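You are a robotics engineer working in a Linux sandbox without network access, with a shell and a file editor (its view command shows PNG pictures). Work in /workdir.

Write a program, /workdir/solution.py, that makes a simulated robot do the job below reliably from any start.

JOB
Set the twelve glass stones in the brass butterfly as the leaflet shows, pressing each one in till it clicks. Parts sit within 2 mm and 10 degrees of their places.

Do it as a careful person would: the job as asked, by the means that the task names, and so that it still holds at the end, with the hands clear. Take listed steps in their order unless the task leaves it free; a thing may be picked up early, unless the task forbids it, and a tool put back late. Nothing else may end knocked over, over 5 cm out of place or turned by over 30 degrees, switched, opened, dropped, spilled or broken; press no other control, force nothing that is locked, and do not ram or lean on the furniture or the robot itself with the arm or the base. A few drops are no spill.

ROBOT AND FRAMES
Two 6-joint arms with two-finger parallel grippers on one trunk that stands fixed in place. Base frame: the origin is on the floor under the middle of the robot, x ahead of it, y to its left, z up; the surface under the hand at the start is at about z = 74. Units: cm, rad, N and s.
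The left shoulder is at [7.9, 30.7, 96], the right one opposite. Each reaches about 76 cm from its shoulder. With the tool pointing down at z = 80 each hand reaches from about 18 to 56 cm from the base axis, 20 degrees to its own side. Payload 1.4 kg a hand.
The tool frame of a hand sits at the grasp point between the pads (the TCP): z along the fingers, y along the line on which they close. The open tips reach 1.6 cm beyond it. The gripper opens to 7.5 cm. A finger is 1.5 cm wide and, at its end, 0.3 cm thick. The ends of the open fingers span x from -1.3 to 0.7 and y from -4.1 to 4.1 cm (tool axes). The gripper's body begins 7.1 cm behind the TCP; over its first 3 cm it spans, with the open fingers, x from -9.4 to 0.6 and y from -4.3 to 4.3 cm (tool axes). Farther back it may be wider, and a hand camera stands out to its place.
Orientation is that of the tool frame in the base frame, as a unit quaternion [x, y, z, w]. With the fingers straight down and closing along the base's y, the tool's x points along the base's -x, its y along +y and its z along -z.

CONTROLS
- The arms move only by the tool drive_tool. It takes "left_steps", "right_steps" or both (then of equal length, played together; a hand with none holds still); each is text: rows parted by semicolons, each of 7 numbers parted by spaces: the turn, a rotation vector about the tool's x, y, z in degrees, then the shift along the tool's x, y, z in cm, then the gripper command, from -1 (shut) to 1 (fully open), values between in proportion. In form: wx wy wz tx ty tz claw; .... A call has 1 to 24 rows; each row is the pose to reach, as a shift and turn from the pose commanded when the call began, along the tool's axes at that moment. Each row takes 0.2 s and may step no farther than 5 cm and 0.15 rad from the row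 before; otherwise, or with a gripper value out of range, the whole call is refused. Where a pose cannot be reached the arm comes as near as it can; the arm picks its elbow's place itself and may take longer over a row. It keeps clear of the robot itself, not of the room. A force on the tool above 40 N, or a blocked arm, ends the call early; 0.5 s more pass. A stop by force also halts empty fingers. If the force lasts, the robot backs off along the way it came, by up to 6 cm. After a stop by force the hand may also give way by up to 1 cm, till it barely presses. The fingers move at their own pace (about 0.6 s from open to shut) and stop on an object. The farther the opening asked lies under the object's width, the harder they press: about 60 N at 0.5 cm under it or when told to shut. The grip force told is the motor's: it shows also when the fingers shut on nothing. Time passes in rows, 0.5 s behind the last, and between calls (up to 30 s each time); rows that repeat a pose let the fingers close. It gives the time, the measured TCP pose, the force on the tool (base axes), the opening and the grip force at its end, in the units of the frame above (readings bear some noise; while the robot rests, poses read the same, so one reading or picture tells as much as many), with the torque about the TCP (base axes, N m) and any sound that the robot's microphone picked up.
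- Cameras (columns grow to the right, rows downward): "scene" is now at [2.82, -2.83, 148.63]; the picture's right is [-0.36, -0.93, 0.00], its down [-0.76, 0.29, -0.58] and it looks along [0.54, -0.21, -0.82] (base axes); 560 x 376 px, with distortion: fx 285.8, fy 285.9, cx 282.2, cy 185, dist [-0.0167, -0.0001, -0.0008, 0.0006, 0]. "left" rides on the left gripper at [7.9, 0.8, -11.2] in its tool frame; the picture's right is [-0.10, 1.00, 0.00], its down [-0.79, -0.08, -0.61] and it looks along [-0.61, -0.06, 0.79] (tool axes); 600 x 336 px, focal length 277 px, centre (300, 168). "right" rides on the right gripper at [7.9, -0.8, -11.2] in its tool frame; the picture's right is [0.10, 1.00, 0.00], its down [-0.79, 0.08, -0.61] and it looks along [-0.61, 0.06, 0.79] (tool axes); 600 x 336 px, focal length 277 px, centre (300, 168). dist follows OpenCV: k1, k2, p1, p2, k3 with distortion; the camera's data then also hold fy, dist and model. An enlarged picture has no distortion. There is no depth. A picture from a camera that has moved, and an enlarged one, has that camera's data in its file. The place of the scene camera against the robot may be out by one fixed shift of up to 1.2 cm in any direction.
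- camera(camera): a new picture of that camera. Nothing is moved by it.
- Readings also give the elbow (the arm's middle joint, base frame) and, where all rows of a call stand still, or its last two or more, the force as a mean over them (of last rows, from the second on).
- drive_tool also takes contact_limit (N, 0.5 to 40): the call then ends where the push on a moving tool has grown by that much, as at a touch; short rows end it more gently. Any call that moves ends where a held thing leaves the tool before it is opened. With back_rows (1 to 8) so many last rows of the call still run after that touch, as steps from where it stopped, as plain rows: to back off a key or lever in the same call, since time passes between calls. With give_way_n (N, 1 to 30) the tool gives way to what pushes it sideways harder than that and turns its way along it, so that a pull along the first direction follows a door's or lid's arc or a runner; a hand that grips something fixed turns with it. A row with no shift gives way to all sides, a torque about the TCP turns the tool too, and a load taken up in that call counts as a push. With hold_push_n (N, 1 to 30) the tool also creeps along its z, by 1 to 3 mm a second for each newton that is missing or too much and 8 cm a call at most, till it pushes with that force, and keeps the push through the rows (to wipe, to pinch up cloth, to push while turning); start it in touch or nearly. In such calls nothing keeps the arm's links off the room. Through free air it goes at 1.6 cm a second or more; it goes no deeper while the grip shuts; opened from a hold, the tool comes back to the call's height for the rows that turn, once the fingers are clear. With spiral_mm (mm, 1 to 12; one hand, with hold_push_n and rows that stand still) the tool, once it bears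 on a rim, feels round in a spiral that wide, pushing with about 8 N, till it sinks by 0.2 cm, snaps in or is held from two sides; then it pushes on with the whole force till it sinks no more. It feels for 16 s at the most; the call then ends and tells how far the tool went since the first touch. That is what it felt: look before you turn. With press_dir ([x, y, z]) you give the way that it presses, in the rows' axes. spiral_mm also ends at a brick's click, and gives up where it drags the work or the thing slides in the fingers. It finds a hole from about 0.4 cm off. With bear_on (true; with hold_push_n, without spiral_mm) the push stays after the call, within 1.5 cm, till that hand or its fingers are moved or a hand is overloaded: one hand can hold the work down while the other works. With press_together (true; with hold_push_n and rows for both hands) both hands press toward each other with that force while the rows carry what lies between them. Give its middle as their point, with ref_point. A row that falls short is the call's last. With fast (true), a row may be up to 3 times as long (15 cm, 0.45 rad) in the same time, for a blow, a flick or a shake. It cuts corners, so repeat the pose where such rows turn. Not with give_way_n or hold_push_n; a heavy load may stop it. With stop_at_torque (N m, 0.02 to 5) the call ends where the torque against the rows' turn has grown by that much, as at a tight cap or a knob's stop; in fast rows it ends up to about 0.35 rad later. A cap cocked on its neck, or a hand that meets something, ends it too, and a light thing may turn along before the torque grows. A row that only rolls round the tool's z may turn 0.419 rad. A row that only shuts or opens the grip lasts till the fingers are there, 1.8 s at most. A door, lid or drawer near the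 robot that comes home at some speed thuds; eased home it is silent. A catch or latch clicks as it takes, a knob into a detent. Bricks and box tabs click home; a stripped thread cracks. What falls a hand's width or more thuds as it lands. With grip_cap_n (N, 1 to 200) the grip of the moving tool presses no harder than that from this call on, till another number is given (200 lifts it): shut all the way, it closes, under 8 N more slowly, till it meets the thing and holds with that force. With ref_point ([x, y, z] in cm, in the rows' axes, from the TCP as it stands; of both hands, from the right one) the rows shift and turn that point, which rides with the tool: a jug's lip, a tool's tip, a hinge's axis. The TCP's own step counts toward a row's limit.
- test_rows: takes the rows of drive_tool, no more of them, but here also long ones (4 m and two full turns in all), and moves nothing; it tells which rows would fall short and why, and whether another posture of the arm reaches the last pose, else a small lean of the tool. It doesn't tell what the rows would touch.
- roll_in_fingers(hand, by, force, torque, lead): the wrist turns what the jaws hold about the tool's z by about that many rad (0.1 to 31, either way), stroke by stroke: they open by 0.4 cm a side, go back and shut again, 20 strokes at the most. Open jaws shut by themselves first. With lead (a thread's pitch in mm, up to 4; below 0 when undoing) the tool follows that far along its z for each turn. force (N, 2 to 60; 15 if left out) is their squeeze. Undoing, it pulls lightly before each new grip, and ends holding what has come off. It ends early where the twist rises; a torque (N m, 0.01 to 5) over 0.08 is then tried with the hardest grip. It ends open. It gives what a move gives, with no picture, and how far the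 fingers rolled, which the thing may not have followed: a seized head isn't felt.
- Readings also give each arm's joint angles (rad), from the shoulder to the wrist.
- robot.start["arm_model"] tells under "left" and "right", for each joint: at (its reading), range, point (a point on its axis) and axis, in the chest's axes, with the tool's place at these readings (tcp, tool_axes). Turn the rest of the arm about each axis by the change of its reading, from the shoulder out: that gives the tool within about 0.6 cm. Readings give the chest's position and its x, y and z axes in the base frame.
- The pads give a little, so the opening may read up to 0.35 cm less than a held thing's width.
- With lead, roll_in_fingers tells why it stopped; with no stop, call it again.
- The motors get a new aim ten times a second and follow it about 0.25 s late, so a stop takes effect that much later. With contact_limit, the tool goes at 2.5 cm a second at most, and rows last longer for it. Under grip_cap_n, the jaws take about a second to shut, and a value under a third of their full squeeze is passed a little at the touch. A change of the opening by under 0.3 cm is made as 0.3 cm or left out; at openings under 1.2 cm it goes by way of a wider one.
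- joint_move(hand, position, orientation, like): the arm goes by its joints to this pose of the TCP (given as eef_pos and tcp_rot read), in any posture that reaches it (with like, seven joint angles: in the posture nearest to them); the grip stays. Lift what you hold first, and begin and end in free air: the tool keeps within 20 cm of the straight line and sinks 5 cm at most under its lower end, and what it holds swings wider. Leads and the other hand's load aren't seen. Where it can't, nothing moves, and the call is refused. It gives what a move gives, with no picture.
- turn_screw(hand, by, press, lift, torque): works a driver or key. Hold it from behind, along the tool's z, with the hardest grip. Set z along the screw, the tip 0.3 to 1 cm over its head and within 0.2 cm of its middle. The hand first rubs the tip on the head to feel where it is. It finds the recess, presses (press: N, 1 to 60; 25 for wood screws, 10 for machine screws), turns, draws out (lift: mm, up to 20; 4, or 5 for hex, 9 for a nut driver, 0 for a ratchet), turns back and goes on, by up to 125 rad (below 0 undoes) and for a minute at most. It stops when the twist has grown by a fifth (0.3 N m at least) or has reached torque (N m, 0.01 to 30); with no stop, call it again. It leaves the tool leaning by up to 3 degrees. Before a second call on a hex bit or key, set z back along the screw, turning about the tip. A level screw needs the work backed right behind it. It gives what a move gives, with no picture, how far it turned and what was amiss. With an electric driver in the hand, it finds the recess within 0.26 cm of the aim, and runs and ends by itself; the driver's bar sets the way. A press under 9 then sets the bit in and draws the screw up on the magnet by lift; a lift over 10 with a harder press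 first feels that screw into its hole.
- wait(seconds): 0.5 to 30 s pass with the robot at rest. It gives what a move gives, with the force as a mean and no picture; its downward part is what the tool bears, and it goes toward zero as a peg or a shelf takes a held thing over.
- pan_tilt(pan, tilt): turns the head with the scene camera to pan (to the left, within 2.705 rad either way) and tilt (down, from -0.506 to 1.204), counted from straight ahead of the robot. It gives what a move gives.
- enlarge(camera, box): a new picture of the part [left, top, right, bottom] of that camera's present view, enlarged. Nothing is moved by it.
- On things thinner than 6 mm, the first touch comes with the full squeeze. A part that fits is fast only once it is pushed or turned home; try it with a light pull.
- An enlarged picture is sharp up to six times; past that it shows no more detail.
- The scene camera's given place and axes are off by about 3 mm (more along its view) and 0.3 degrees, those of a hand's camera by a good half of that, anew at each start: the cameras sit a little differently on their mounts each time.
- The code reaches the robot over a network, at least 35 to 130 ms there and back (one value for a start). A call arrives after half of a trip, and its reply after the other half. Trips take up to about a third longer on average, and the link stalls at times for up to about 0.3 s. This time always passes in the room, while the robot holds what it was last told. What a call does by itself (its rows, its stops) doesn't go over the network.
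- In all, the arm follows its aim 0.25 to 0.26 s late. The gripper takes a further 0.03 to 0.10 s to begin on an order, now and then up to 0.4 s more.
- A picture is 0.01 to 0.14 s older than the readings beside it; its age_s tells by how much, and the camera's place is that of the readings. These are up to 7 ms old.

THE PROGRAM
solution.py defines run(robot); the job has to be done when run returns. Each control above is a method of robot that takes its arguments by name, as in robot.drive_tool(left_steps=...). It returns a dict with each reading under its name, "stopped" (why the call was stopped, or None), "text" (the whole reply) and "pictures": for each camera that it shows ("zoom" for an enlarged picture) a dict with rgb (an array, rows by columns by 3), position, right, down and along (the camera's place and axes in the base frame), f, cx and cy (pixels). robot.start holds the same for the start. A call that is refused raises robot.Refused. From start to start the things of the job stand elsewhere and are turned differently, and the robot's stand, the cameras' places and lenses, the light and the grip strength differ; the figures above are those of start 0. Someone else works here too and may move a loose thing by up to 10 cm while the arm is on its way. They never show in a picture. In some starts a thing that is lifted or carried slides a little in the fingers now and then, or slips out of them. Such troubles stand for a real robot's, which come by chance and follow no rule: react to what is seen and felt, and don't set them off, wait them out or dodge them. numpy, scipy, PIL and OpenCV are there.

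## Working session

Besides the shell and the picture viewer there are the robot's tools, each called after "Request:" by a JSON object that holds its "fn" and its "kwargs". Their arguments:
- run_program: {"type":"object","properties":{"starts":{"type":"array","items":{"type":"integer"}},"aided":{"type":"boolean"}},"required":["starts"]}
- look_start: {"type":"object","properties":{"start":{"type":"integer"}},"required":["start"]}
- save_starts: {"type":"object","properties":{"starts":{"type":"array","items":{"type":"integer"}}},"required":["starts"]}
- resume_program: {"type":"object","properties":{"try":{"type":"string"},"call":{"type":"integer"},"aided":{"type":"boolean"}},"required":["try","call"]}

Start 0 reads:
time_s: 0.0
left_eef_pos: [29.55, 40.4, 95.07]
left_tcp_rot: [-0.003, 1.0, 0.004, -0.006]
left_force: [-0.2, -0.3, -0.4]
left_wrist_torque: [0.02, 0.0, 0.02]
left_grip_width: 7.49
left_finger_force: 0.1
left_joint angles: [-0.351, 0.113, 0.0, 1.824, 1.213, 1.583, -0.346]
left_elbow: [10.7, 31.7, 122.19]
right_eef_pos: [30.92, -24.39, 102.09]
right_tcp_rot: [0.0, 1.0, 0.004, 0.001]
right_force: [-0.3, -0.6, -0.2]
right_wrist_torque: [0.02, 0.01, -0.01]
right_grip_width: 7.49
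right_finger_force: 0.0
right_joint angles: [0.185, 0.11, 0.0, 1.546, 1.484, 1.564, 0.185]
right_elbow: [10.81, -29.12, 122.21]
chest position: [-0.0, -0.0, 96.0]
chest axes: [[1.0, -0.0004, 0.0], [0.0004, 1.0, 0.0], [0.0, 0.0, 1.0]]
head pan, tilt: [-0.365, 0.953]
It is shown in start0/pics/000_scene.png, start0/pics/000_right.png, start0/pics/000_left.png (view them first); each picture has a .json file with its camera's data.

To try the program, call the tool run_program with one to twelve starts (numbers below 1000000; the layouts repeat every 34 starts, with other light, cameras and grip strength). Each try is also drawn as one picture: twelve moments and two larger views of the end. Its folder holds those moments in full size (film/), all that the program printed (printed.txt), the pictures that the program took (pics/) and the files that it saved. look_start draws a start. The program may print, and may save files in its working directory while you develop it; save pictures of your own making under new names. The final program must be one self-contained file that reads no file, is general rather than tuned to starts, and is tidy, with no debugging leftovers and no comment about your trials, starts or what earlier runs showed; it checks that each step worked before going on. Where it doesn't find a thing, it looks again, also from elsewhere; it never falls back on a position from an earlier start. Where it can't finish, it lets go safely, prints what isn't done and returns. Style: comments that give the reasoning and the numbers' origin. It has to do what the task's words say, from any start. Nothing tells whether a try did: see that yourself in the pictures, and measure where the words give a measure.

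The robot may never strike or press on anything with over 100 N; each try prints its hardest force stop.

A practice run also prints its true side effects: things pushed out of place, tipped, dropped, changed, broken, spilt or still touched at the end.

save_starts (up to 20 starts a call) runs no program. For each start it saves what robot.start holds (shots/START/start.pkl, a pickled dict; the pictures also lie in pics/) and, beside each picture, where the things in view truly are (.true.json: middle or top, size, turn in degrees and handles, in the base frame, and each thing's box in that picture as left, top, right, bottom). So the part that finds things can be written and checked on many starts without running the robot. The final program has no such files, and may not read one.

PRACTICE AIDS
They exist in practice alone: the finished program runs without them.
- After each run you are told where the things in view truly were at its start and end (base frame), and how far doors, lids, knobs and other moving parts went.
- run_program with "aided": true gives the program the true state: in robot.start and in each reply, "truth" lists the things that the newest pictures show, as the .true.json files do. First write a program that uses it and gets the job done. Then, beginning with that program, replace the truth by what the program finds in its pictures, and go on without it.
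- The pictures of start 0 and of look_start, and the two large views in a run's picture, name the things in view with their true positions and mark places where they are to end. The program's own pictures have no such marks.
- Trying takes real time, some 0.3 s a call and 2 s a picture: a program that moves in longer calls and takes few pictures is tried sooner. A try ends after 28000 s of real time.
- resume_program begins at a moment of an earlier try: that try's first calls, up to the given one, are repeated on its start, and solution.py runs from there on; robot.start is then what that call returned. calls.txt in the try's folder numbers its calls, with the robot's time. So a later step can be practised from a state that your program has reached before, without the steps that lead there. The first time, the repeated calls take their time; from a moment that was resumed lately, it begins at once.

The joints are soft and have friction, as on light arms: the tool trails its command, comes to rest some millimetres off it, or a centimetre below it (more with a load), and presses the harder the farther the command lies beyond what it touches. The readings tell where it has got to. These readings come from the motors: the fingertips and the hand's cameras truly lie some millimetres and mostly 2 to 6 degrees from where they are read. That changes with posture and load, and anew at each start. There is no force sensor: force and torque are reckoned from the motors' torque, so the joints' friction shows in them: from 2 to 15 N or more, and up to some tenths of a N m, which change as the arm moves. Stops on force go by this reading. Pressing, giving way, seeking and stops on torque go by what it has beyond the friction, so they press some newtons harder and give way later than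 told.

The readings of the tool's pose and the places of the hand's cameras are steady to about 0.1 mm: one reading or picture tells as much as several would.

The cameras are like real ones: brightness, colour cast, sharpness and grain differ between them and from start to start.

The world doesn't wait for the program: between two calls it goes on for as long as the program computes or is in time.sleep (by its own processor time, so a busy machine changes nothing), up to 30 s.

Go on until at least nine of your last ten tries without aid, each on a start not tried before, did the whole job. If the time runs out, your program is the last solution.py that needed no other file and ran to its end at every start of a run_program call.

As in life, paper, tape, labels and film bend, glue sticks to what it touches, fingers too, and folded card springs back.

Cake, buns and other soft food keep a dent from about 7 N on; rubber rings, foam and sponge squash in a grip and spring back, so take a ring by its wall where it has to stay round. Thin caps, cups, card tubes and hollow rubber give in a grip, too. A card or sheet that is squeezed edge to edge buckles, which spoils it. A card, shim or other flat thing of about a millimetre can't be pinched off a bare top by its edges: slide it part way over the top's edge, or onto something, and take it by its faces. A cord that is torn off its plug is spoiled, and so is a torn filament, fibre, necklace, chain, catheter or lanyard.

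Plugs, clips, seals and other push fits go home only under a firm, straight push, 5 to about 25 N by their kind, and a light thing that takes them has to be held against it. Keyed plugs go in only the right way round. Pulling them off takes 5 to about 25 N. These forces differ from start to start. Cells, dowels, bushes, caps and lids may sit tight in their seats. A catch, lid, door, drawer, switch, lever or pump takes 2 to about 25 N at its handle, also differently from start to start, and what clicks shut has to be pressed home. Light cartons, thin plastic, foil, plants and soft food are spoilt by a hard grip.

```bash
cd /workdir; ls -laR . | head -50; cat start0/pics/*.json; nproc; free -g; python3 -V; pip list 2>/dev/null
```

```text
.:
total 16
drwxr-xr-x  4 agent agent 4096 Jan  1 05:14 .
drwxr-xr-x 22 root  root  4096 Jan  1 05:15 ..
drwxr-xr-x  2 agent agent 4096 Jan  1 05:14 pics
drwxr-xr-x  3 agent agent 4096 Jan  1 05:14 start0

./pics:
total 8
drwxr-xr-x 2 agent agent 4096 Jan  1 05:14 .
drwxr-xr-x 4 agent agent 4096 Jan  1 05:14 ..

./start0:
total 12
drwxr-xr-x 3 agent agent 4096 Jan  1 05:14 .
drwxr-xr-x 4 agent agent 4096 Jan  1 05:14 ..
drwxr-xr-x 2 agent agent 4096 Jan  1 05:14 pics

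./start0/pics:
total 932
drwxr-xr-x 2 agent agent   4096 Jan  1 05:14 .
drwxr-xr-x 3 agent agent   4096 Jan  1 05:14 ..
-rw-r--r-- 1 agent agent    196 Jan  1  1970 000_left.json
-rw-r--r-- 1 agent agent 266111 Jan  1  1970 000_left.png
-rw-r--r-- 1 agent agent    195 Jan  1  1970 000_right.json
-rw-r--r-- 1 agent agent 337017 Jan  1  1970 000_right.png
-rw-r--r-- 1 agent agent    275 Jan  1  1970 000_scene.json
-rw-r--r-- 1 agent agent 325338 Jan  1  1970 000_scene.png
{"position": [21.76, 40.98, 106.5], "right": [0.0919, 0.9958, 0.0072], "down": [0.7949, -0.0777, 0.6018], "along": [0.5998, -0.0496, -0.7987], "f": 276.9, "cx": 300.0, "cy": 168.0, "age_s": 0.032}{"position": [23.09, -25.23, 113.37], "right": [-0.0988, 0.9951, 0.0073], "down": [0.7866, 0.0736, 0.6131], "along": [0.6095, 0.0662, -0.79], "f": 276.9, "cx": 300.0, "cy": 168.0, "age_s": 0.032}{"position": [2.82, -2.83, 148.63], "right": [-0.3568, -0.9342, 0.0], "down": [-0.7619, 0.291, -0.5786], "along": [0.5405, -0.2064, -0.8156], "f": 285.8, "cx": 282.2, "cy": 185.0, "fy": 285.9, "dist": [-0.0167, -0.0001, -0.0008, 0.0006, 0], "model": "radial", "age_s": 0.047}2
               total        used        free      shared  buff/cache   available
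Mem:               3           0           3           0           0           3
Swap:              0           0           0
Python 3.13.15
```

View /workdir/start0/pics/000_scene.png

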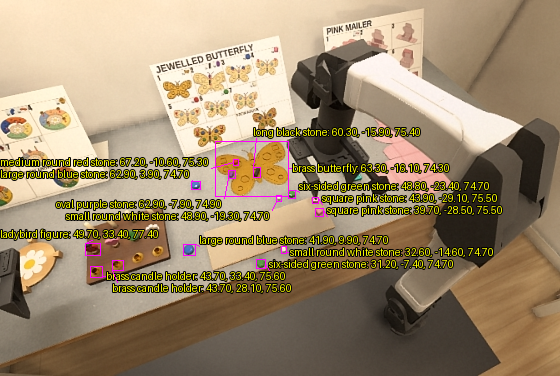

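View /workdir/start0/pics/000_right.png

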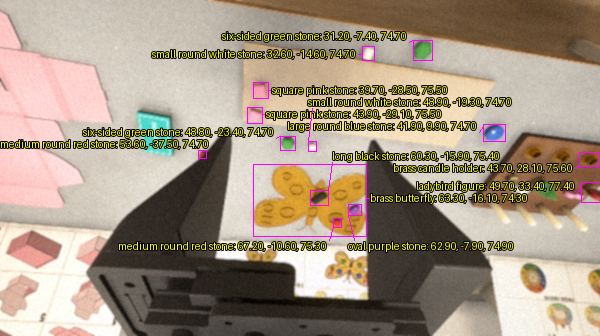

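View /workdir/start0/pics/000_left.png

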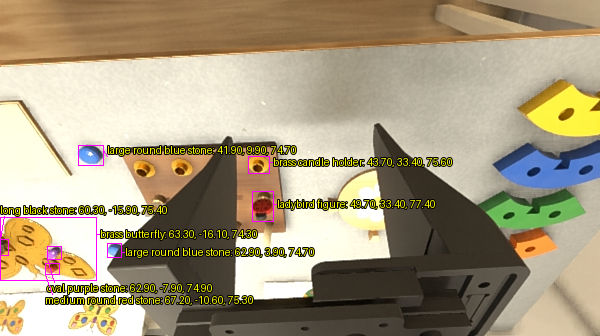

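Request:
{"fn": "save_starts", "kwargs": {"starts": [0,1,2,3,4,5,6,7,8,9,10,11,12,13,14,15,16,17,18,19]}}

```text
shots/0: start.pkl, pics/000_scene.true.json, pics/000_right.true.json, pics/000_left.true.json
shots/1: start.pkl, pics/000_scene.true.json, pics/000_right.true.json, pics/000_left.true.json
shots/2: start.pkl, pics/000_scene.true.json, pics/000_right.true.json, pics/000_left.true.json
shots/3: start.pkl, pics/000_scene.true.json, pics/000_right.true.json, pics/000_left.true.json
shots/4: start.pkl, pics/000_scene.true.json, pics/000_right.true.json, pics/000_left.true.json
shots/5: start.pkl, pics/000_scene.true.json, pics/000_right.true.json, pics/000_left.true.json
shots/6: start.pkl, pics/000_scene.true.json, pics/000_right.true.json, pics/000_left.true.json
shots/7: start.pkl, pics/000_scene.true.json, pics/000_right.true.json, pics/000_left.true.json
shots/8: start.pkl, pics/000_scene.true.json, pics/000_right.true.json, pics/000_left.true.json
shots/9: start.pkl, pics/000_scene.true.json, pics/000_right.true.json, pics/000_left.true.json
shots/10: start.pkl, pics/000_scene.true.json, pics/000_right.true.json, pics/000_left.true.json
shots/11: start.pkl, pics/000_scene.true.json, pics/000_right.true.json, pics/000_left.true.json
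shots/12: start.pkl, pics/000_scene.true.json, pics/000_right.true.json, pics/000_left.true.json
shots/13: start.pkl, pics/000_scene.true.json, pics/000_right.true.json, pics/000_left.true.json
shots/14: start.pkl, pics/000_scene.true.json, pics/000_right.true.json, pics/000_left.true.json
shots/15: start.pkl, pics/000_scene.true.json, pics/000_right.true.json, pics/000_left.true.json
shots/16: start.pkl, pics/000_scene.true.json, pics/000_right.true.json, pics/000_left.true.json
shots/17: start.pkl, pics/000_scene.true.json, pics/000_right.true.json, pics/000_left.true.json
shots/18: start.pkl, pics/000_scene.true.json, pics/000_right.true.json, pics/000_left.true.json
shots/19: start.pkl, pics/000_scene.true.json, pics/000_right.true.json, pics/000_left.true.json
```

Request:
{"fn": "save_starts", "kwargs": {"starts": [20,21,22,23,24,25,26,27,28,29,30,31,32,33]}}

```text
shots/20: start.pkl, pics/000_scene.true.json, pics/000_right.true.json, pics/000_left.true.json
shots/21: start.pkl, pics/000_scene.true.json, pics/000_right.true.json, pics/000_left.true.json
shots/22: start.pkl, pics/000_scene.true.json, pics/000_right.true.json, pics/000_left.true.json
shots/23: start.pkl, pics/000_scene.true.json, pics/000_right.true.json, pics/000_left.true.json
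shots/24: start.pkl, pics/000_scene.true.json, pics/000_right.true.json, pics/000_left.true.json
shots/25: start.pkl, pics/000_scene.true.json, pics/000_right.true.json, pics/000_left.true.json
shots/26: start.pkl, pics/000_scene.true.json, pics/000_right.true.json, pics/000_left.true.json
shots/27: start.pkl, pics/000_scene.true.json, pics/000_right.true.json, pics/000_left.true.json
shots/28: start.pkl, pics/000_scene.true.json, pics/000_right.true.json, pics/000_left.true.json
shots/29: start.pkl, pics/000_scene.true.json, pics/000_right.true.json, pics/000_left.true.json
shots/30: start.pkl, pics/000_scene.true.json, pics/000_right.true.json, pics/000_left.true.json
shots/31: start.pkl, pics/000_scene.true.json, pics/000_right.true.json, pics/000_left.true.json
shots/32: start.pkl, pics/000_scene.true.json, pics/000_right.true.json, pics/000_left.true.json
shots/33: start.pkl, pics/000_scene.true.json, pics/000_right.true.json, pics/000_left.true.json
```

```bash
cd /workdir; ls -la shots/0 shots/0/pics; cat shots/0/pics/000_scene.true.json; python3 -c "
import pickle,pprint
s=pickle.load(open('shots/0/start.pkl','rb'))
for k,v in s.items():
    if k=='pictures':
        for c,p in v.items(): print(c,{a:(b if a!='rgb' else b.shape) for a,b in p.items()})
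    else: print(k,repr(v))
"; python3 -c "
import numpy,scipy,cv2,PIL;print(numpy.__version__,scipy.__version__,cv2.__version__,PIL.__version__)"; python3 -c "import matplotlib"; python3 -c "import torch"; python3 -c "import sklearn"; which gcc g++ cc
```

```text
shots/0:
total 1816
drwxr-xr-x  3 agent agent    4096 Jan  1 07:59 .
drwxr-xr-x 36 agent agent    4096 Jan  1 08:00 ..
drwxr-xr-x  2 agent agent    4096 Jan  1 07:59 pics
-rw-r--r--  1 agent agent 1846136 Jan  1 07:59 start.pkl

shots/0/pics:
total 924
drwxr-xr-x 2 agent agent   4096 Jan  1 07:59 .
drwxr-xr-x 3 agent agent   4096 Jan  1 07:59 ..
-rw-r--r-- 1 agent agent    196 Jan  1  1970 000_left.json
-rw-r--r-- 1 agent agent 265220 Jan  1  1970 000_left.png
-rw-r--r-- 1 agent agent   2515 Jan  1  1970 000_left.true.json
-rw-r--r-- 1 agent agent    195 Jan  1  1970 000_right.json
-rw-r--r-- 1 agent agent 329385 Jan  1  1970 000_right.png
-rw-r--r-- 1 agent agent   2695 Jan  1  1970 000_right.true.json
-rw-r--r-- 1 agent agent    275 Jan  1  1970 000_scene.json
-rw-r--r-- 1 agent agent 314074 Jan  1  1970 000_scene.png
-rw-r--r-- 1 agent agent   2728 Jan  1  1970 000_scene.true.json
{"time_s": 0.0, "things": [{"name": "brass butterfly", "centre": [63.3, -16.1, 74.3], "size": [24.3, 18.8, 0.8], "yaw": -91.0, "tilt": 0, "foot_top_z": [73.9, 74.8], "box": [215, 141, 288, 196]}, {"name": "oval purple stone", "centre": [62.9, -7.9, 74.9], "size": [1.6, 2.6, 1.4], "yaw": 46.0, "tilt": 13, "foot_top_z": [73.9, 76.0], "box": [228, 170, 235, 178]}, {"name": "long black stone", "centre": [60.3, -15.9, 75.4], "size": [1.3, 3.4, 1.4], "yaw": 51.0, "tilt": 0, "foot_top_z": [74.7, 76.1], "box": [253, 167, 260, 177]}, {"name": "large round blue stone", "centre": [41.9, 9.9, 74.7], "size": [2.8, 2.8, 1.4], "yaw": 93.0, "tilt":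 0, "foot_top_z": [74.0, 75.4], "box": [183, 244, 195, 255]}, {"name": "large round blue stone", "centre": [62.9, 3.9, 74.7], "size": [2.8, 2.8, 1.4], "yaw": 162.0, "tilt": 0, "foot_top_z": [74.0, 75.4], "box": [191, 181, 200, 189]}, {"name": "square pink stone", "centre": [43.9, -29.1, 75.5], "size": [1.8, 1.8, 1.4], "yaw": -11.0, "tilt": 0, "foot_top_z": [74.8, 76.2], "box": [312, 197, 318, 203]}, {"name": "square pink stone", "centre": [39.7, -28.5, 75.5], "size": [1.8, 1.8, 1.4], "yaw": 105.0, "tilt": 0, "foot_top_z": [74.8, 76.2], "box": [315, 208, 323, 216]}, {"name": "medium round red stone", "centre": [67.2, -10.6, 75.3], "size": [1.8, 1.8, 1.4], "yaw": 22.0, "tilt": 21, "foot_top_z": [74.3, 76.3], "box": [233, 159, 238, 165]}, {"name": "medium round red stone", "centre": [53.6, -37.5, 74.7], "size": [1.8, 1.8, 1.4], "yaw": 20.0, "tilt": 0, "foot_top_z": [74.0, 75.4]}, {"name": "six-sided green stone", "centre": [31.2, -7.4, 74.7], "size": [2.5, 2.2, 1.4], "yaw": -92.0, "tilt": 0, "foot_top_z": [74.0, 75.4], "box": [256, 259, 265, 268]}, {"name": "six-sided green stone", "centre": [48.8, -23.4, 74.7], "size": [2.5, 2.2, 1.4], "yaw": 99.0, "tilt": 0, "foot_top_z": [74.0, 75.4], "box": [288, 190, 295, 198]}, {"name": "small round white stone", "centre": [32.6, -14.6, 74.7], "size": [1.4, 1.4, 1.4], "yaw": -93.0, "tilt": 90, "foot_top_z": [73.9, 75.5], "box": [281, 246, 286, 253]}, {"name": "small round white stone", "centre": [48.9, -19.3, 74.7], "size": [1.4, 1.4, 1.4], "yaw": 40.0, "tilt": 0, "foot_top_z": [74.0, 75.4], "box": [276, 195, 281, 201]}, {"name": "brass candle holder", "centre": [43.7, 33.4, 75.6], "size": [2.8, 2.8, 2.4], "yaw": -90.0, "tilt": 0, "foot_top_z": [74.4, 76.8], "box": [90, 266, 102, 277]}, {"name": "brass candle holder", "centre": [43.7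, 28.1, 75.6], "size": [2.8, 2.8, 2.4], "yaw": -90.0, "tilt": 0, "foot_top_z": [74.4, 76.8], "box": [112, 260, 123, 270]}, {"name": "ladybird figure", "centre": [49.7, 33.4, 77.4], "size": [3.0, 1.6, 6.0], "yaw": -90.0, "tilt": 0, "foot_top_z": [74.4, 80.4], "box": [85, 243, 100, 255]}]}stopped None
text 'time_s: 0.0\nleft_eef_pos: [29.55, 40.4, 95.07]\nleft_tcp_rot: [-0.003, 1.0, 0.004, -0.006]\nleft_force: [-0.2, -0.3, -0.4]\nleft_wrist_torque: [0.02, 0.0, 0.02]\nleft_grip_width: 7.49\nleft_finger_force: 0.1\nleft_joint angles: [-0.351, 0.113, 0.0, 1.824, 1.213, 1.583, -0.346]\nleft_elbow: [10.7, 31.7, 122.19]\nright_eef_pos: [30.92, -24.39, 102.09]\nright_tcp_rot: [0.0, 1.0, 0.004, 0.001]\nright_force: [-0.3, -0.6, -0.2]\nright_wrist_torque: [0.02, 0.01, -0.01]\nright_grip_width: 7.49\nright_finger_force: 0.0\nright_joint angles: [0.185, 0.11, 0.0, 1.546, 1.484, 1.564, 0.185]\nright_elbow: [10.81, -29.12, 122.21]\nchest position: [-0.0, -0.0, 96.0]\nchest axes: [[1.0, -0.0004, 0.0], [0.0004, 1.0, 0.0], [0.0, 0.0, 1.0]]\nhead pan, tilt: [-0.365, 0.953]'
time_s 0.0
left_eef_pos [29.55, 40.4, 95.07]
left_tcp_rot [-0.003, 1.0, 0.004, -0.006]
left_force [-0.2, -0.3, -0.4]
left_wrist_torque [0.02, 0.0, 0.02]
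left_grip_width 7.49
left_finger_force 0.1
left_joint angles [-0.351, 0.113, 0.0, 1.824, 1.213, 1.583, -0.346]
left_elbow [10.7, 31.7, 122.19]
right_eef_pos [30.92, -24.39, 102.09]
right_tcp_rot [0.0, 1.0, 0.004, 0.001]
right_force [-0.3, -0.6, -0.2]
right_wrist_torque [0.02, 0.01, -0.01]
right_grip_width 7.49
right_finger_force 0.0
right_joint angles [0.185, 0.11, 0.0, 1.546, 1.484, 1.564, 0.185]
right_elbow [10.81, -29.12, 122.21]
chest position [-0.0, -0.0, 96.0]
chest axes [[1.0, -0.0004, 0.0], [0.0004, 1.0, 0.0], [0.0, 0.0, 1.0]]
head pan, tilt [-0.365, 0.953]
scene {'position': array([  2.82,  -2.83, 148.63]), 'right': array([-0.3568, -0.9342,  0.    ]), 'down': array([-0.7619,  0.291 , -0.5786]), 'along': array([ 0.5405, -0.2064, -0.8156]), 'f': 285.8, 'cx': 282.2, 'cy': 185.0, 'fy': 285.9, 'dist': array([-0.0167, -0.0001, -0.0008,  0.0006,  0.    ]), 'model': 'radial', 'age_s': 0.047, 'rgb': (376, 560, 3)}
right {'position': array([ 23.09, -25.23, 113.37]), 'right': array([-0.0988,  0.9951,  0.0073]), 'down': array([0.7866, 0.0736, 0.6131]), 'along': array([ 0.6095,  0.0662, -0.79  ]), 'f': 276.9, 'cx': 300.0, 'cy': 168.0, 'age_s': 0.032, 'rgb': (336, 600, 3)}
left {'position': array([ 21.76,  40.98, 106.5 ]), 'right': array([0.0919, 0.9958, 0.0072]), 'down': array([ 0.7949, -0.0777,  0.6018]), 'along': array([ 0.5998, -0.0496, -0.7987]), 'f': 276.9, 'cx': 300.0, 'cy': 168.0, 'age_s': 0.032, 'rgb': (336, 600, 3)}
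arm_model {'left': {'at': [-0.35081, 0.11362, 0.0, 1.82369, 1.21231, 1.58301, -0.3454], 'range': [[-2.58309, 3.01942], [-1.53589, 2.05949], [0.0, 0.0], [0.03491, 3.05433], [-1.53589, 1.53589], [0.03491, 3.10669], [-2.05949, 2.05949]], 'point': [[6.0, 30.0, -4.09], [7.88, 30.68, 0.0], [7.88, 30.68, 0.0], [10.69, 31.71, 26.23], [34.19, 40.31, 23.05], [37.84, 41.65, 15.61], [34.09, 40.32, 12.12]], 'axis': [[0.0, 0.0, -1.0], [-0.3436, 0.9391, 0.0], [0.0, 0.0, 0.0], [-0.3436, 0.9391, 0.0], [-0.3436, 0.9391, 0.0], [0.9391, 0.3436, -0.0083], [0.012, -0.0087, 0.9999]], 'slides': [False, False, False, False, False, False, False], 'tcp': [29.53, 40.42, -0.93], 'tool_axes': [[-0.9999, -0.0053, 0.0119], [-0.0052, 0.9999, 0.0088], [-0.012, 0.0087, -0.9999]]}, 'right': {'at': [0.1857, 0.11048, 0.0, 1.54601, 1.48283, 1.56347, 0.18466], 'range': [[-2.58309, 3.01942], [-1.53589, 2.05949], [0.0, 0.0], [0.03491, 3.05433], [-1.53589, 1.53589], [0.03491, 3.10669], [-2.05949, 2.05949]], 'point': [[6.0, -30.0, -4.09], [7.97, -29.63, 0.0], [7.97, -29.63, 0.0], [10.82, -29.09, 26.24], [35.32, -24.49, 30.12], [39.22, -23.76, 22.73], [35.34, -24.46, 19.19]], 'axis': [[0.0, 0.0, 1.0], [-0.1846, 0.9828, 0.0], [0.0, 0.0, 0.0], [-0.1846, 0.9828, 0.0], [-0.1846, 0.9828, 0.0], [-0.9828, -0.1846, -0.0023], [0.0009, 0.0075, -1.0]], 'slides': [False, False, False, False, False, False, False], 'tcp': [30.95, -24.37, 6.09], 'tool_axes': [[-1.0, -0.0009, -0.0009], [-0.0009, 1.0, 0.0075], [0.0009, 0.0075, -1.0]]}}
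2.3.5 1.16.1 4.12.0 12.3.0Traceback (most recent call last):
  File "<string>", line 1, in <module>
    import matplotlib
ModuleNotFoundError: No module named 'matplotlib'
Traceback (most recent call last):
  File "<string>", line 1, in <module>
    import torch
ModuleNotFoundError: No module named 'torch'
Traceback (most recent call last):
  File "<string>", line 1, in <module>
    import sklearn
ModuleNotFoundError: No module named 'sklearn'
which: no gcc in (/usr/local/sbin:/usr/local/bin:/usr/sbin:/usr/bin:/sbin:/bin)
which: no g++ in (/usr/local/sbin:/usr/local/bin:/usr/sbin:/usr/bin:/sbin:/bin)
which: no cc in (/usr/local/sbin:/usr/local/bin:/usr/sbin:/usr/bin:/sbin:/bin)
```

```bash
cd /workdir; mkdir -p v; python3 -c "
import json,glob
for s in range(34):
    T={}
    for c in ['scene','left','right']:
        for t in json.load(open(f'shots/{s}/pics/000_{c}.true.json'))['things']:
            T[(t['name'],tuple(t['centre']))]=t
    print('--',s)
    for k,t in sorted(T.items()):
        if 'stone' in t['name'] or 'butterfly' in t['name']: 
          if s<6 or 'butterfly' in t['name'] or t['tilt']>3: print('  ',t['name'],t['centre'],t['size'],t['yaw'],t['tilt'],t['foot_top_z'])
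        elif s<6: print('     other',t['name'],t['centre'])
    print('   n',sum('stone' in k[0] for k in T))
"
python3 -c "
from PIL import Image
for g in range(3):
    W=Image.new('RGB',(560*3,376*4))
    for i in range(12):
        s=g*12+i
        if s<34: W.paste(Image.open(f'shots/{s}/pics/000_scene.png'),((i%3)*560,(i//3)*376))
    W.save(f'v/sc{g}.png')
"
```

```text
-- 0
   brass butterfly [63.3, -16.1, 74.3] [24.3, 18.8, 0.8] -91.0 0 [73.9, 74.8]
     other brass candle holder [43.7, 28.1, 75.6]
     other brass candle holder [43.7, 33.4, 75.6]
     other ladybird figure [49.7, 33.4, 77.4]
   large round blue stone [41.9, 9.9, 74.7] [2.8, 2.8, 1.4] 93.0 0 [74.0, 75.4]
   large round blue stone [62.9, 3.9, 74.7] [2.8, 2.8, 1.4] 162.0 0 [74.0, 75.4]
   long black stone [60.3, -15.9, 75.4] [1.3, 3.4, 1.4] 51.0 0 [74.7, 76.1]
   medium round red stone [53.6, -37.5, 74.7] [1.8, 1.8, 1.4] 20.0 0 [74.0, 75.4]
   medium round red stone [67.2, -10.6, 75.3] [1.8, 1.8, 1.4] 22.0 21 [74.3, 76.3]
   oval purple stone [62.9, -7.9, 74.9] [1.6, 2.6, 1.4] 46.0 13 [73.9, 76.0]
   six-sided green stone [31.2, -7.4, 74.7] [2.5, 2.2, 1.4] -92.0 0 [74.0, 75.4]
   six-sided green stone [48.8, -23.4, 74.7] [2.5, 2.2, 1.4] 99.0 0 [74.0, 75.4]
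   small round white stone [32.6, -14.6, 74.7] [1.4, 1.4, 1.4] -93.0 90 [73.9, 75.5]
   small round white stone [48.9, -19.3, 74.7] [1.4, 1.4, 1.4] 40.0 0 [74.0, 75.4]
   square pink stone [39.7, -28.5, 75.5] [1.8, 1.8, 1.4] 105.0 0 [74.8, 76.2]
   square pink stone [43.9, -29.1, 75.5] [1.8, 1.8, 1.4] -11.0 0 [74.8, 76.2]
   n 12
-- 1
   brass butterfly [49.8, -16.5, 74.3] [24.3, 18.8, 0.8] 89.0 0 [73.9, 74.8]
     other brass candle holder [33.7, 38.1, 75.6]
     other brass candle holder [33.7, 43.4, 75.6]
     other ladybird figure [39.7, 43.4, 77.4]
   large round blue stone [25.2, 12.7, 75.5] [2.8, 2.8, 1.4] -68.0 0 [74.8, 76.2]
   large round blue stone [42.7, 17.9, 74.7] [2.8, 2.8, 1.4] -126.0 0 [74.0, 75.4]
   long black stone [47.6, 7.4, 74.7] [1.3, 3.4, 1.4] 54.0 0 [74.0, 75.4]
   medium round red stone [40.8, -4.8, 74.9] [1.8, 1.8, 1.4] -147.0 16 [73.9, 75.9]
   medium round red stone [61.8, -4.0, 74.7] [1.8, 1.8, 1.4] 84.0 0 [74.0, 75.4]
   oval purple stone [40.4, 2.8, 74.7] [1.6, 2.6, 1.4] -19.0 0 [74.0, 75.4]
   six-sided green stone [31.8, -0.6, 75.5] [2.5, 2.2, 1.4] -36.0 0 [74.8, 76.2]
   six-sided green stone [39.9, -20.9, 74.7] [2.5, 2.2, 1.4] 106.0 0 [74.0, 75.4]
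   small round white stone [32.8, -9.1, 75.5] [1.4, 1.4, 1.4] -44.0 0 [74.8, 76.2]
   small round white stone [46.6, -6.9, 75.4] [1.4, 1.4, 1.4] -30.0 0 [74.7, 76.1]
   square pink stone [27.3, 6.4, 75.5] [1.8, 1.8, 1.4] 97.0 0 [74.8, 76.2]
   square pink stone [35.9, -2.8, 75.0] [1.8, 1.8, 1.4] -4.0 34 [73.9, 76.1]
   n 12
-- 2
   brass butterfly [55.5, -16.0, 74.3] [24.3, 18.8, 0.8] 99.0 0 [73.9, 74.8]
     other brass candle holder [38.7, 28.1, 75.6]
     other brass candle holder [38.7, 33.4, 75.6]
     other ladybird figure [44.7, 33.4, 77.4]
   large round blue stone [37.4, 10.8, 74.7] [2.8, 2.8, 1.4] -91.0 0 [74.0, 75.4]
   large round blue stone [45.9, 3.2, 74.7] [2.8, 2.8, 1.4] -133.0 0 [74.0, 75.4]
   long black stone [46.8, -25.2, 74.9] [1.3, 3.4, 1.4] 85.0 7 [74.0, 75.8]
   medium round red stone [42.4, 11.0, 74.7] [1.8, 1.8, 1.4] 102.0 0 [74.0, 75.4]
   medium round red stone [56.6, -14.3, 75.3] [1.8, 1.8, 1.4] -22.0 20 [74.2, 76.3]
   oval purple stone [54.5, 5.0, 74.7] [1.6, 2.6, 1.4] 38.0 0 [74.0, 75.4]
   six-sided green stone [38.1, 5.8, 74.7] [2.5, 2.2, 1.4] -101.0 0 [74.0, 75.4]
   six-sided green stone [57.1, -6.0, 74.9] [2.5, 2.2, 1.4] -10.0 11 [73.9, 75.9]
   small round white stone [30.8, 18.4, 74.7] [1.4, 1.4, 1.4] 99.0 0 [74.0, 75.4]
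   small round white stone [49.5, -37.7, 74.7] [1.4, 1.4, 1.4] 106.0 0 [74.0, 75.4]
   square pink stone [28.4, -23.1, 75.5] [1.8, 1.8, 1.4] -77.0 0 [74.8, 76.2]
   square pink stone [32.2, -35.8, 75.0] [1.8, 1.8, 1.4] -78.0 36 [73.9, 76.1]
   n 12
-- 3
   brass butterfly [46.0, -6.2, 74.3] [24.3, 18.8, 0.8] 178.0 0 [73.9, 74.8]
     other brass candle holder [28.7, 22.5, 75.6]
     other cream candle [40.7, 22.5, 77.9]
     other daisy figure [34.7, 22.5, 77.1]
     other fir figure [34.7, 27.8, 77.5]
   large round blue stone [23.2, -17.0, 75.5] [2.8, 2.8, 1.4] -75.0 0 [74.8, 76.2]
   large round blue stone [30.4, 13.7, 74.7] [2.8, 2.8, 1.4] -49.0 0 [74.0, 75.4]
   long black stone [47.6, -12.9, 74.6] [1.3, 3.4, 1.4] 2.0 90 [74.0, 75.3]
   medium round red stone [33.7, -19.6, 74.7] [1.8, 1.8, 1.4] 81.0 0 [74.0, 75.4]
   medium round red stone [36.2, -15.3, 75.0] [1.8, 1.8, 1.4] 85.0 24 [73.9, 76.0]
   oval purple stone [21.4, 1.5, 75.5] [1.6, 2.6, 1.4] 34.0 0 [74.8, 76.2]
   six-sided green stone [47.3, 6.7, 74.7] [2.5, 2.2, 1.4] -64.0 0 [74.0, 75.4]
   small round white stone [37.8, 5.7, 74.7] [1.4, 1.4, 1.4] -164.0 0 [74.0, 75.4]
   small round white stone [47.8, -24.5, 74.7] [1.4, 1.4, 1.4] 154.0 0 [74.0, 75.4]
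   square pink stone [38.8, -2.2, 75.0] [1.8, 1.8, 1.4] -58.0 0 [74.3, 75.7]
   square pink stone [50.2, -11.6, 75.3] [1.8, 1.8, 1.4] -27.0 20 [74.3, 76.2]
   n 11
-- 4
     other beige bead board [29.7, -8.0, 74.4]
     other bracelet box [39.7, -39.5, 74.9]
   brass butterfly [52.2, -19.1, 74.3] [24.3, 18.8, 0.8] -89.0 0 [73.9, 74.8]
     other brass candle holder [33.7, 22.5, 75.6]
   large round blue stone [26.9, 0.0, 75.5] [2.8, 2.8, 1.4] 16.0 0 [74.8, 76.2]
   large round blue stone [36.4, 7.2, 75.2] [2.8, 2.8, 1.4] 98.0 26 [73.9, 76.5]
   long black stone [45.5, -1.9, 74.7] [1.3, 3.4, 1.4] 144.0 0 [74.0, 75.4]
   medium round red stone [34.2, -13.8, 75.5] [1.8, 1.8, 1.4] 136.0 0 [74.8, 76.2]
   medium round red stone [48.8, 9.6, 74.7] [1.8, 1.8, 1.4] 61.0 0 [74.0, 75.4]
   oval purple stone [26.5, -19.4, 75.5] [1.6, 2.6, 1.4] -65.0 0 [74.8, 76.2]
   six-sided green stone [31.3, -35.1, 74.7] [2.5, 2.2, 1.4] 4.0 0 [74.0, 75.4]
   six-sided green stone [44.6, -24.4, 75.2] [2.5, 2.2, 1.4] 21.0 13 [74.3, 76.1]
   small round white stone [24.1, -30.0, 74.7] [1.4, 1.4, 1.4] -177.0 0 [74.0, 75.4]
   small round white stone [35.9, 15.6, 74.7] [1.4, 1.4, 1.4] 2.0 0 [74.0, 75.4]
   square pink stone [33.5, -7.5, 75.5] [1.8, 1.8, 1.4] -70.0 0 [74.8, 76.2]
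   square pink stone [61.7, 3.3, 74.7] [1.8, 1.8, 1.4] 99.0 0 [74.0, 75.4]
   n 12
-- 5
   brass butterfly [55.5, 3.8, 74.3] [24.3, 18.8, 0.8] -105.0 0 [73.9, 74.8]
     other brass candle holder [38.7, 22.5, 75.6]
     other brass candle holder [38.7, 27.8, 75.6]
     other daisy figure [44.7, 22.5, 77.1]
   large round blue stone [27.3, -24.6, 75.1] [2.8, 2.8, 1.4] -169.0 22 [73.9, 76.4]
   large round blue stone [53.2, -8.7, 74.7] [2.8, 2.8, 1.4] -64.0 0 [74.0, 75.4]
   long black stone [57.9, -15.5, 74.7] [1.3, 3.4, 1.4] 158.0 0 [74.0, 75.4]
   medium round red stone [27.7, -11.5, 75.0] [1.8, 1.8, 1.4] 133.0 36 [73.7, 76.3]
   medium round red stone [45.7, -3.7, 74.9] [1.8, 1.8, 1.4] -167.0 14 [73.9, 75.9]
   oval purple stone [61.6, -7.2, 75.1] [1.6, 2.6, 1.4] -135.0 0 [74.4, 75.8]
   six-sided green stone [27.7, -3.7, 75.1] [2.5, 2.2, 1.4] 145.0 26 [73.7, 76.4]
   six-sided green stone [40.0, 14.5, 74.7] [2.5, 2.2, 1.4] 55.0 0 [74.0, 75.4]
   small round white stone [46.1, -15.0, 74.7] [1.4, 1.4, 1.4] 22.0 0 [74.0, 75.4]
   small round white stone [53.9, -15.0, 74.7] [1.4, 1.4, 1.4] -88.0 0 [74.0, 75.4]
   square pink stone [25.6, -16.4, 74.7] [1.8, 1.8, 1.4] -101.0 180 [74.0, 75.4]
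   square pink stone [31.5, 23.9, 74.7] [1.8, 1.8, 1.4] 22.0 0 [74.0, 75.4]
   n 12
-- 6
   brass butterfly [63.4, -20.3, 74.3] [24.3, 18.8, 0.8] 90.0 0 [73.9, 74.8]
   long black stone [66.0, -13.2, 75.0] [1.3, 3.4, 1.4] 1.0 90 [74.3, 75.6]
   six-sided green stone [63.9, -19.5, 75.3] [2.5, 2.2, 1.4] 41.0 19 [74.1, 76.6]
   small round white stone [55.9, -22.4, 74.7] [1.4, 1.4, 1.4] -117.0 90 [73.9, 75.5]
   small round white stone [60.3, -15.2, 75.0] [1.4, 1.4, 1.4] -52.0 90 [74.2, 75.9]
   square pink stone [49.4, 1.7, 75.1] [1.8, 1.8, 1.4] 25.0 53 [73.9, 76.2]
   n 12
-- 7
   brass butterfly [47.8, -26.9, 74.3] [24.3, 18.8, 0.8] -93.0 0 [73.9, 74.8]
   medium round red stone [42.5, -20.5, 75.3] [1.8, 1.8, 1.4] -116.0 27 [74.2, 76.4]
   n 12
-- 8
   brass butterfly [55.1, -25.2, 74.3] [24.3, 18.8, 0.8] 87.0 0 [73.9, 74.8]
   long black stone [26.0, -29.7, 74.6] [1.3, 3.4, 1.4] 44.0 90 [74.0, 75.3]
   medium round red stone [39.9, -7.7, 75.0] [1.8, 1.8, 1.4] -170.0 36 [73.9, 76.2]
   n 12
-- 9
   brass butterfly [45.1, -26.8, 74.3] [24.3, 18.8, 0.8] 95.0 0 [73.9, 74.8]
   long black stone [47.1, -16.9, 74.9] [1.3, 3.4, 1.4] 20.0 7 [74.0, 75.8]
   medium round red stone [33.5, -22.6, 74.7] [1.8, 1.8, 1.4] -49.0 180 [74.0, 75.4]
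   n 12
-- 10
   brass butterfly [60.4, 0.0, 74.3] [24.3, 18.8, 0.8] -98.0 0 [73.9, 74.8]
   medium round red stone [33.8, -11.0, 75.0] [1.8, 1.8, 1.4] 31.0 35 [73.8, 76.3]
   medium round red stone [60.7, 9.2, 75.1] [1.8, 1.8, 1.4] -67.0 53 [73.6, 76.5]
   six-sided green stone [51.7, 5.5, 74.9] [2.5, 2.2, 1.4] 151.0 11 [73.9, 75.9]
   small round white stone [60.4, -3.5, 75.0] [1.4, 1.4, 1.4] -134.0 90 [74.2, 75.8]
   n 12
-- 11
   brass butterfly [56.2, -18.3, 74.3] [24.3, 18.8, 0.8] -93.0 0 [73.9, 74.8]
   large round blue stone [35.8, 2.8, 75.2] [2.8, 2.8, 1.4] 3.0 27 [73.9, 76.6]
   n 11
-- 12
   brass butterfly [50.8, -8.6, 74.3] [24.3, 18.8, 0.8] -179.0 0 [73.9, 74.8]
   square pink stone [41.2, -17.1, 75.2] [1.8, 1.8, 1.4] -63.0 13 [74.3, 76.2]
   n 11
-- 13
   brass butterfly [53.6, -8.0, 74.3] [24.3, 18.8, 0.8] -90.0 0 [73.9, 74.8]
   medium round red stone [57.5, -9.0, 75.3] [1.8, 1.8, 1.4] -177.0 22 [74.1, 76.4]
   six-sided green stone [43.6, -3.1, 74.9] [2.5, 2.2, 1.4] -111.0 9 [73.9, 75.8]
   n 12
-- 14
   brass butterfly [54.0, 5.4, 74.3] [24.3, 18.8, 0.8] 101.0 0 [73.9, 74.8]
   oval purple stone [48.2, 6.4, 75.0] [1.6, 2.6, 1.4] 0.0 16 [73.9, 76.0]
   n 12
-- 15
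   brass butterfly [55.1, -19.2, 74.3] [24.3, 18.8, 0.8] 87.0 0 [73.9, 74.8]
   large round blue stone [50.0, -14.4, 75.3] [2.8, 2.8, 1.4] 85.0 13 [74.3, 76.4]
   six-sided green stone [27.4, -17.3, 75.2] [2.5, 2.2, 1.4] 84.0 38 [73.9, 76.5]
   six-sided green stone [55.0, -8.5, 75.0] [2.5, 2.2, 1.4] 117.0 22 [74.0, 76.1]
   small round white stone [48.4, -28.0, 75.0] [1.4, 1.4, 1.4] -92.0 90 [74.2, 75.9]
   n 12
-- 16
   brass butterfly [61.1, -14.6, 74.3] [24.3, 18.8, 0.8] -105.0 0 [73.9, 74.8]
   n 12
-- 17
   brass butterfly [55.9, -7.1, 74.3] [24.3, 18.8, 0.8] -95.0 0 [73.9, 74.8]
   medium round red stone [45.9, -7.8, 74.9] [1.8, 1.8, 1.4] 37.0 90 [74.0, 75.9]
   n 12
-- 18
   brass butterfly [44.1, -0.2, 74.3] [24.3, 18.8, 0.8] 93.0 0 [73.9, 74.8]
   long black stone [38.9, -7.6, 75.3] [1.3, 3.4, 1.4] 26.0 9 [74.3, 76.3]
   six-sided green stone [43.8, 1.2, 75.2] [2.5, 2.2, 1.4] 48.0 11 [74.3, 76.2]
   n 12
-- 19
   brass butterfly [55.3, -4.3, 74.3] [24.3, 18.8, 0.8] 7.0 0 [73.9, 74.8]
   small round white stone [51.4, -8.4, 75.0] [1.4, 1.4, 1.4] 130.0 90 [74.2, 75.8]
   square pink stone [25.9, -8.4, 74.7] [1.8, 1.8, 1.4] 110.0 180 [74.0, 75.4]
   n 12
-- 20
   brass butterfly [45.0, -16.6, 74.3] [24.3, 18.8, 0.8] -87.0 0 [73.9, 74.8]
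   six-sided green stone [41.5, -14.4, 75.3] [2.5, 2.2, 1.4] 67.0 17 [74.1, 76.4]
   small round white stone [50.6, -14.4, 74.7] [1.4, 1.4, 1.4] -26.0 90 [73.9, 75.5]
   n 12
-- 21
   brass butterfly [59.0, -13.1, 74.3] [24.3, 18.8, 0.8] -88.0 0 [73.9, 74.8]
   oval purple stone [44.2, -23.9, 75.2] [1.6, 2.6, 1.4] -65.0 33 [73.8, 76.6]
   square pink stone [39.7, 6.5, 75.2] [1.8, 1.8, 1.4] -52.0 33 [73.9, 76.5]
   n 12
-- 22
   brass butterfly [48.8, -15.5, 74.3] [24.3, 18.8, 0.8] -88.0 0 [73.9, 74.8]
   oval purple stone [41.7, -21.0, 75.3] [1.6, 2.6, 1.4] -105.0 25 [74.2, 76.3]
   square pink stone [23.0, -25.5, 75.2] [1.8, 1.8, 1.4] 62.0 30 [73.9, 76.4]
   n 12
-- 23
   brass butterfly [58.6, -13.0, 74.3] [24.3, 18.8, 0.8] -90.0 0 [73.9, 74.8]
   large round blue stone [32.8, 0.1, 75.1] [2.8, 2.8, 1.4] 120.0 23 [73.8, 76.5]
   long black stone [51.3, -18.1, 75.3] [1.3, 3.4, 1.4] -8.0 10 [74.3, 76.3]
   six-sided green stone [58.7, -3.5, 75.0] [2.5, 2.2, 1.4] -18.0 20 [73.9, 76.2]
   n 12
-- 24
   brass butterfly [49.8, 0.5, 74.3] [24.3, 18.8, 0.8] -89.0 0 [73.9, 74.8]
   large round blue stone [24.5, -20.9, 75.2] [2.8, 2.8, 1.4] -142.0 24 [73.7, 76.6]
   square pink stone [46.2, -3.9, 75.3] [1.8, 1.8, 1.4] -73.0 15 [74.3, 76.3]
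   n 12
-- 25
   brass butterfly [58.3, -13.8, 74.3] [24.3, 18.8, 0.8] 91.0 0 [73.9, 74.8]
   large round blue stone [32.7, -13.1, 75.3] [2.8, 2.8, 1.4] -102.0 31 [73.8, 76.7]
   large round blue stone [32.7, 7.0, 75.1] [2.8, 2.8, 1.4] -15.0 23 [73.8, 76.4]
   square pink stone [60.4, -12.5, 75.3] [1.8, 1.8, 1.4] 25.0 19 [74.3, 76.4]
   n 10
-- 26
   brass butterfly [64.0, 2.2, 74.3] [24.3, 18.8, 0.8] 91.0 0 [73.9, 74.8]
   medium round red stone [45.6, -6.0, 75.1] [1.8, 1.8, 1.4] -122.0 53 [73.6, 76.5]
   small round white stone [61.5, -2.8, 75.2] [1.4, 1.4, 1.4] 67.0 16 [74.2, 76.1]
   n 11
-- 27
   brass butterfly [58.1, 4.8, 74.3] [24.3, 18.8, 0.8] -84.0 0 [73.9, 74.8]
   long black stone [47.9, -1.5, 74.7] [1.3, 3.4, 1.4] 164.0 180 [74.0, 75.4]
   medium round red stone [31.0, 10.0, 74.7] [1.8, 1.8, 1.4] -165.0 180 [74.0, 75.4]
   medium round red stone [59.5, 19.7, 74.7] [1.8, 1.8, 1.4] 76.0 180 [74.0, 75.4]
   small round white stone [63.7, -6.1, 75.0] [1.4, 1.4, 1.4] -66.0 90 [74.2, 75.9]
   n 12
-- 28
   brass butterfly [55.0, -17.9, 74.3] [24.3, 18.8, 0.8] -78.0 0 [73.9, 74.8]
   n 12
-- 29
   brass butterfly [53.9, -13.0, 74.3] [24.3, 18.8, 0.8] -100.0 0 [73.9, 74.8]
   oval purple stone [45.0, -3.8, 74.8] [1.6, 2.6, 1.4] 85.0 90 [73.8, 75.7]
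   six-sided green stone [29.5, -43.6, 74.7] [2.5, 2.2, 1.4] 123.0 180 [74.0, 75.4]
   square pink stone [54.8, -20.3, 75.3] [1.8, 1.8, 1.4] -59.0 19 [74.3, 76.3]
   n 12
-- 30
   brass butterfly [59.5, -7.7, 74.3] [24.3, 18.8, 0.8] 83.0 0 [73.9, 74.8]
   medium round red stone [45.1, -1.5, 74.9] [1.8, 1.8, 1.4] 100.0 90 [73.6, 76.1]
   oval purple stone [49.6, -11.9, 74.8] [1.6, 2.6, 1.4] 43.0 90 [73.8, 75.7]
   six-sided green stone [54.3, -14.0, 75.3] [2.5, 2.2, 1.4] -179.0 16 [74.2, 76.4]
   square pink stone [56.7, -3.0, 75.3] [1.8, 1.8, 1.4] -117.0 27 [74.3, 76.4]
   n 12
-- 31
   brass butterfly [52.0, -8.4, 74.3] [24.3, 18.8, 0.8] 102.0 0 [73.9, 74.8]
   large round blue stone [23.6, -30.3, 75.3] [2.8, 2.8, 1.4] 150.0 35 [73.6, 77.0]
   long black stone [45.7, -13.9, 75.0] [1.3, 3.4, 1.4] 76.0 10 [74.0, 76.0]
   medium round red stone [41.2, -2.7, 74.9] [1.8, 1.8, 1.4] -43.0 18 [73.9, 75.9]
   n 12
-- 32
   brass butterfly [49.5, -15.2, 74.3] [24.3, 18.8, 0.8] -95.0 0 [73.9, 74.8]
   large round blue stone [39.0, -20.5, 74.9] [2.8, 2.8, 1.4] -24.0 10 [73.9, 75.9]
   large round blue stone [47.7, -24.4, 74.9] [2.8, 2.8, 1.4] 32.0 9 [73.9, 75.9]
   medium round red stone [52.8, -12.6, 75.3] [1.8, 1.8, 1.4] 178.0 18 [74.3, 76.3]
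   six-sided green stone [50.7, -6.4, 75.2] [2.5, 2.2, 1.4] 18.0 23 [73.9, 76.5]
   n 12
-- 33
   brass butterfly [48.4, -9.0, 74.3] [24.3, 18.8, 0.8] 87.0 0 [73.9, 74.8]
   large round blue stone [53.8, 1.0, 74.9] [2.8, 2.8, 1.4] 75.0 9 [73.9, 75.8]
   n 12
```

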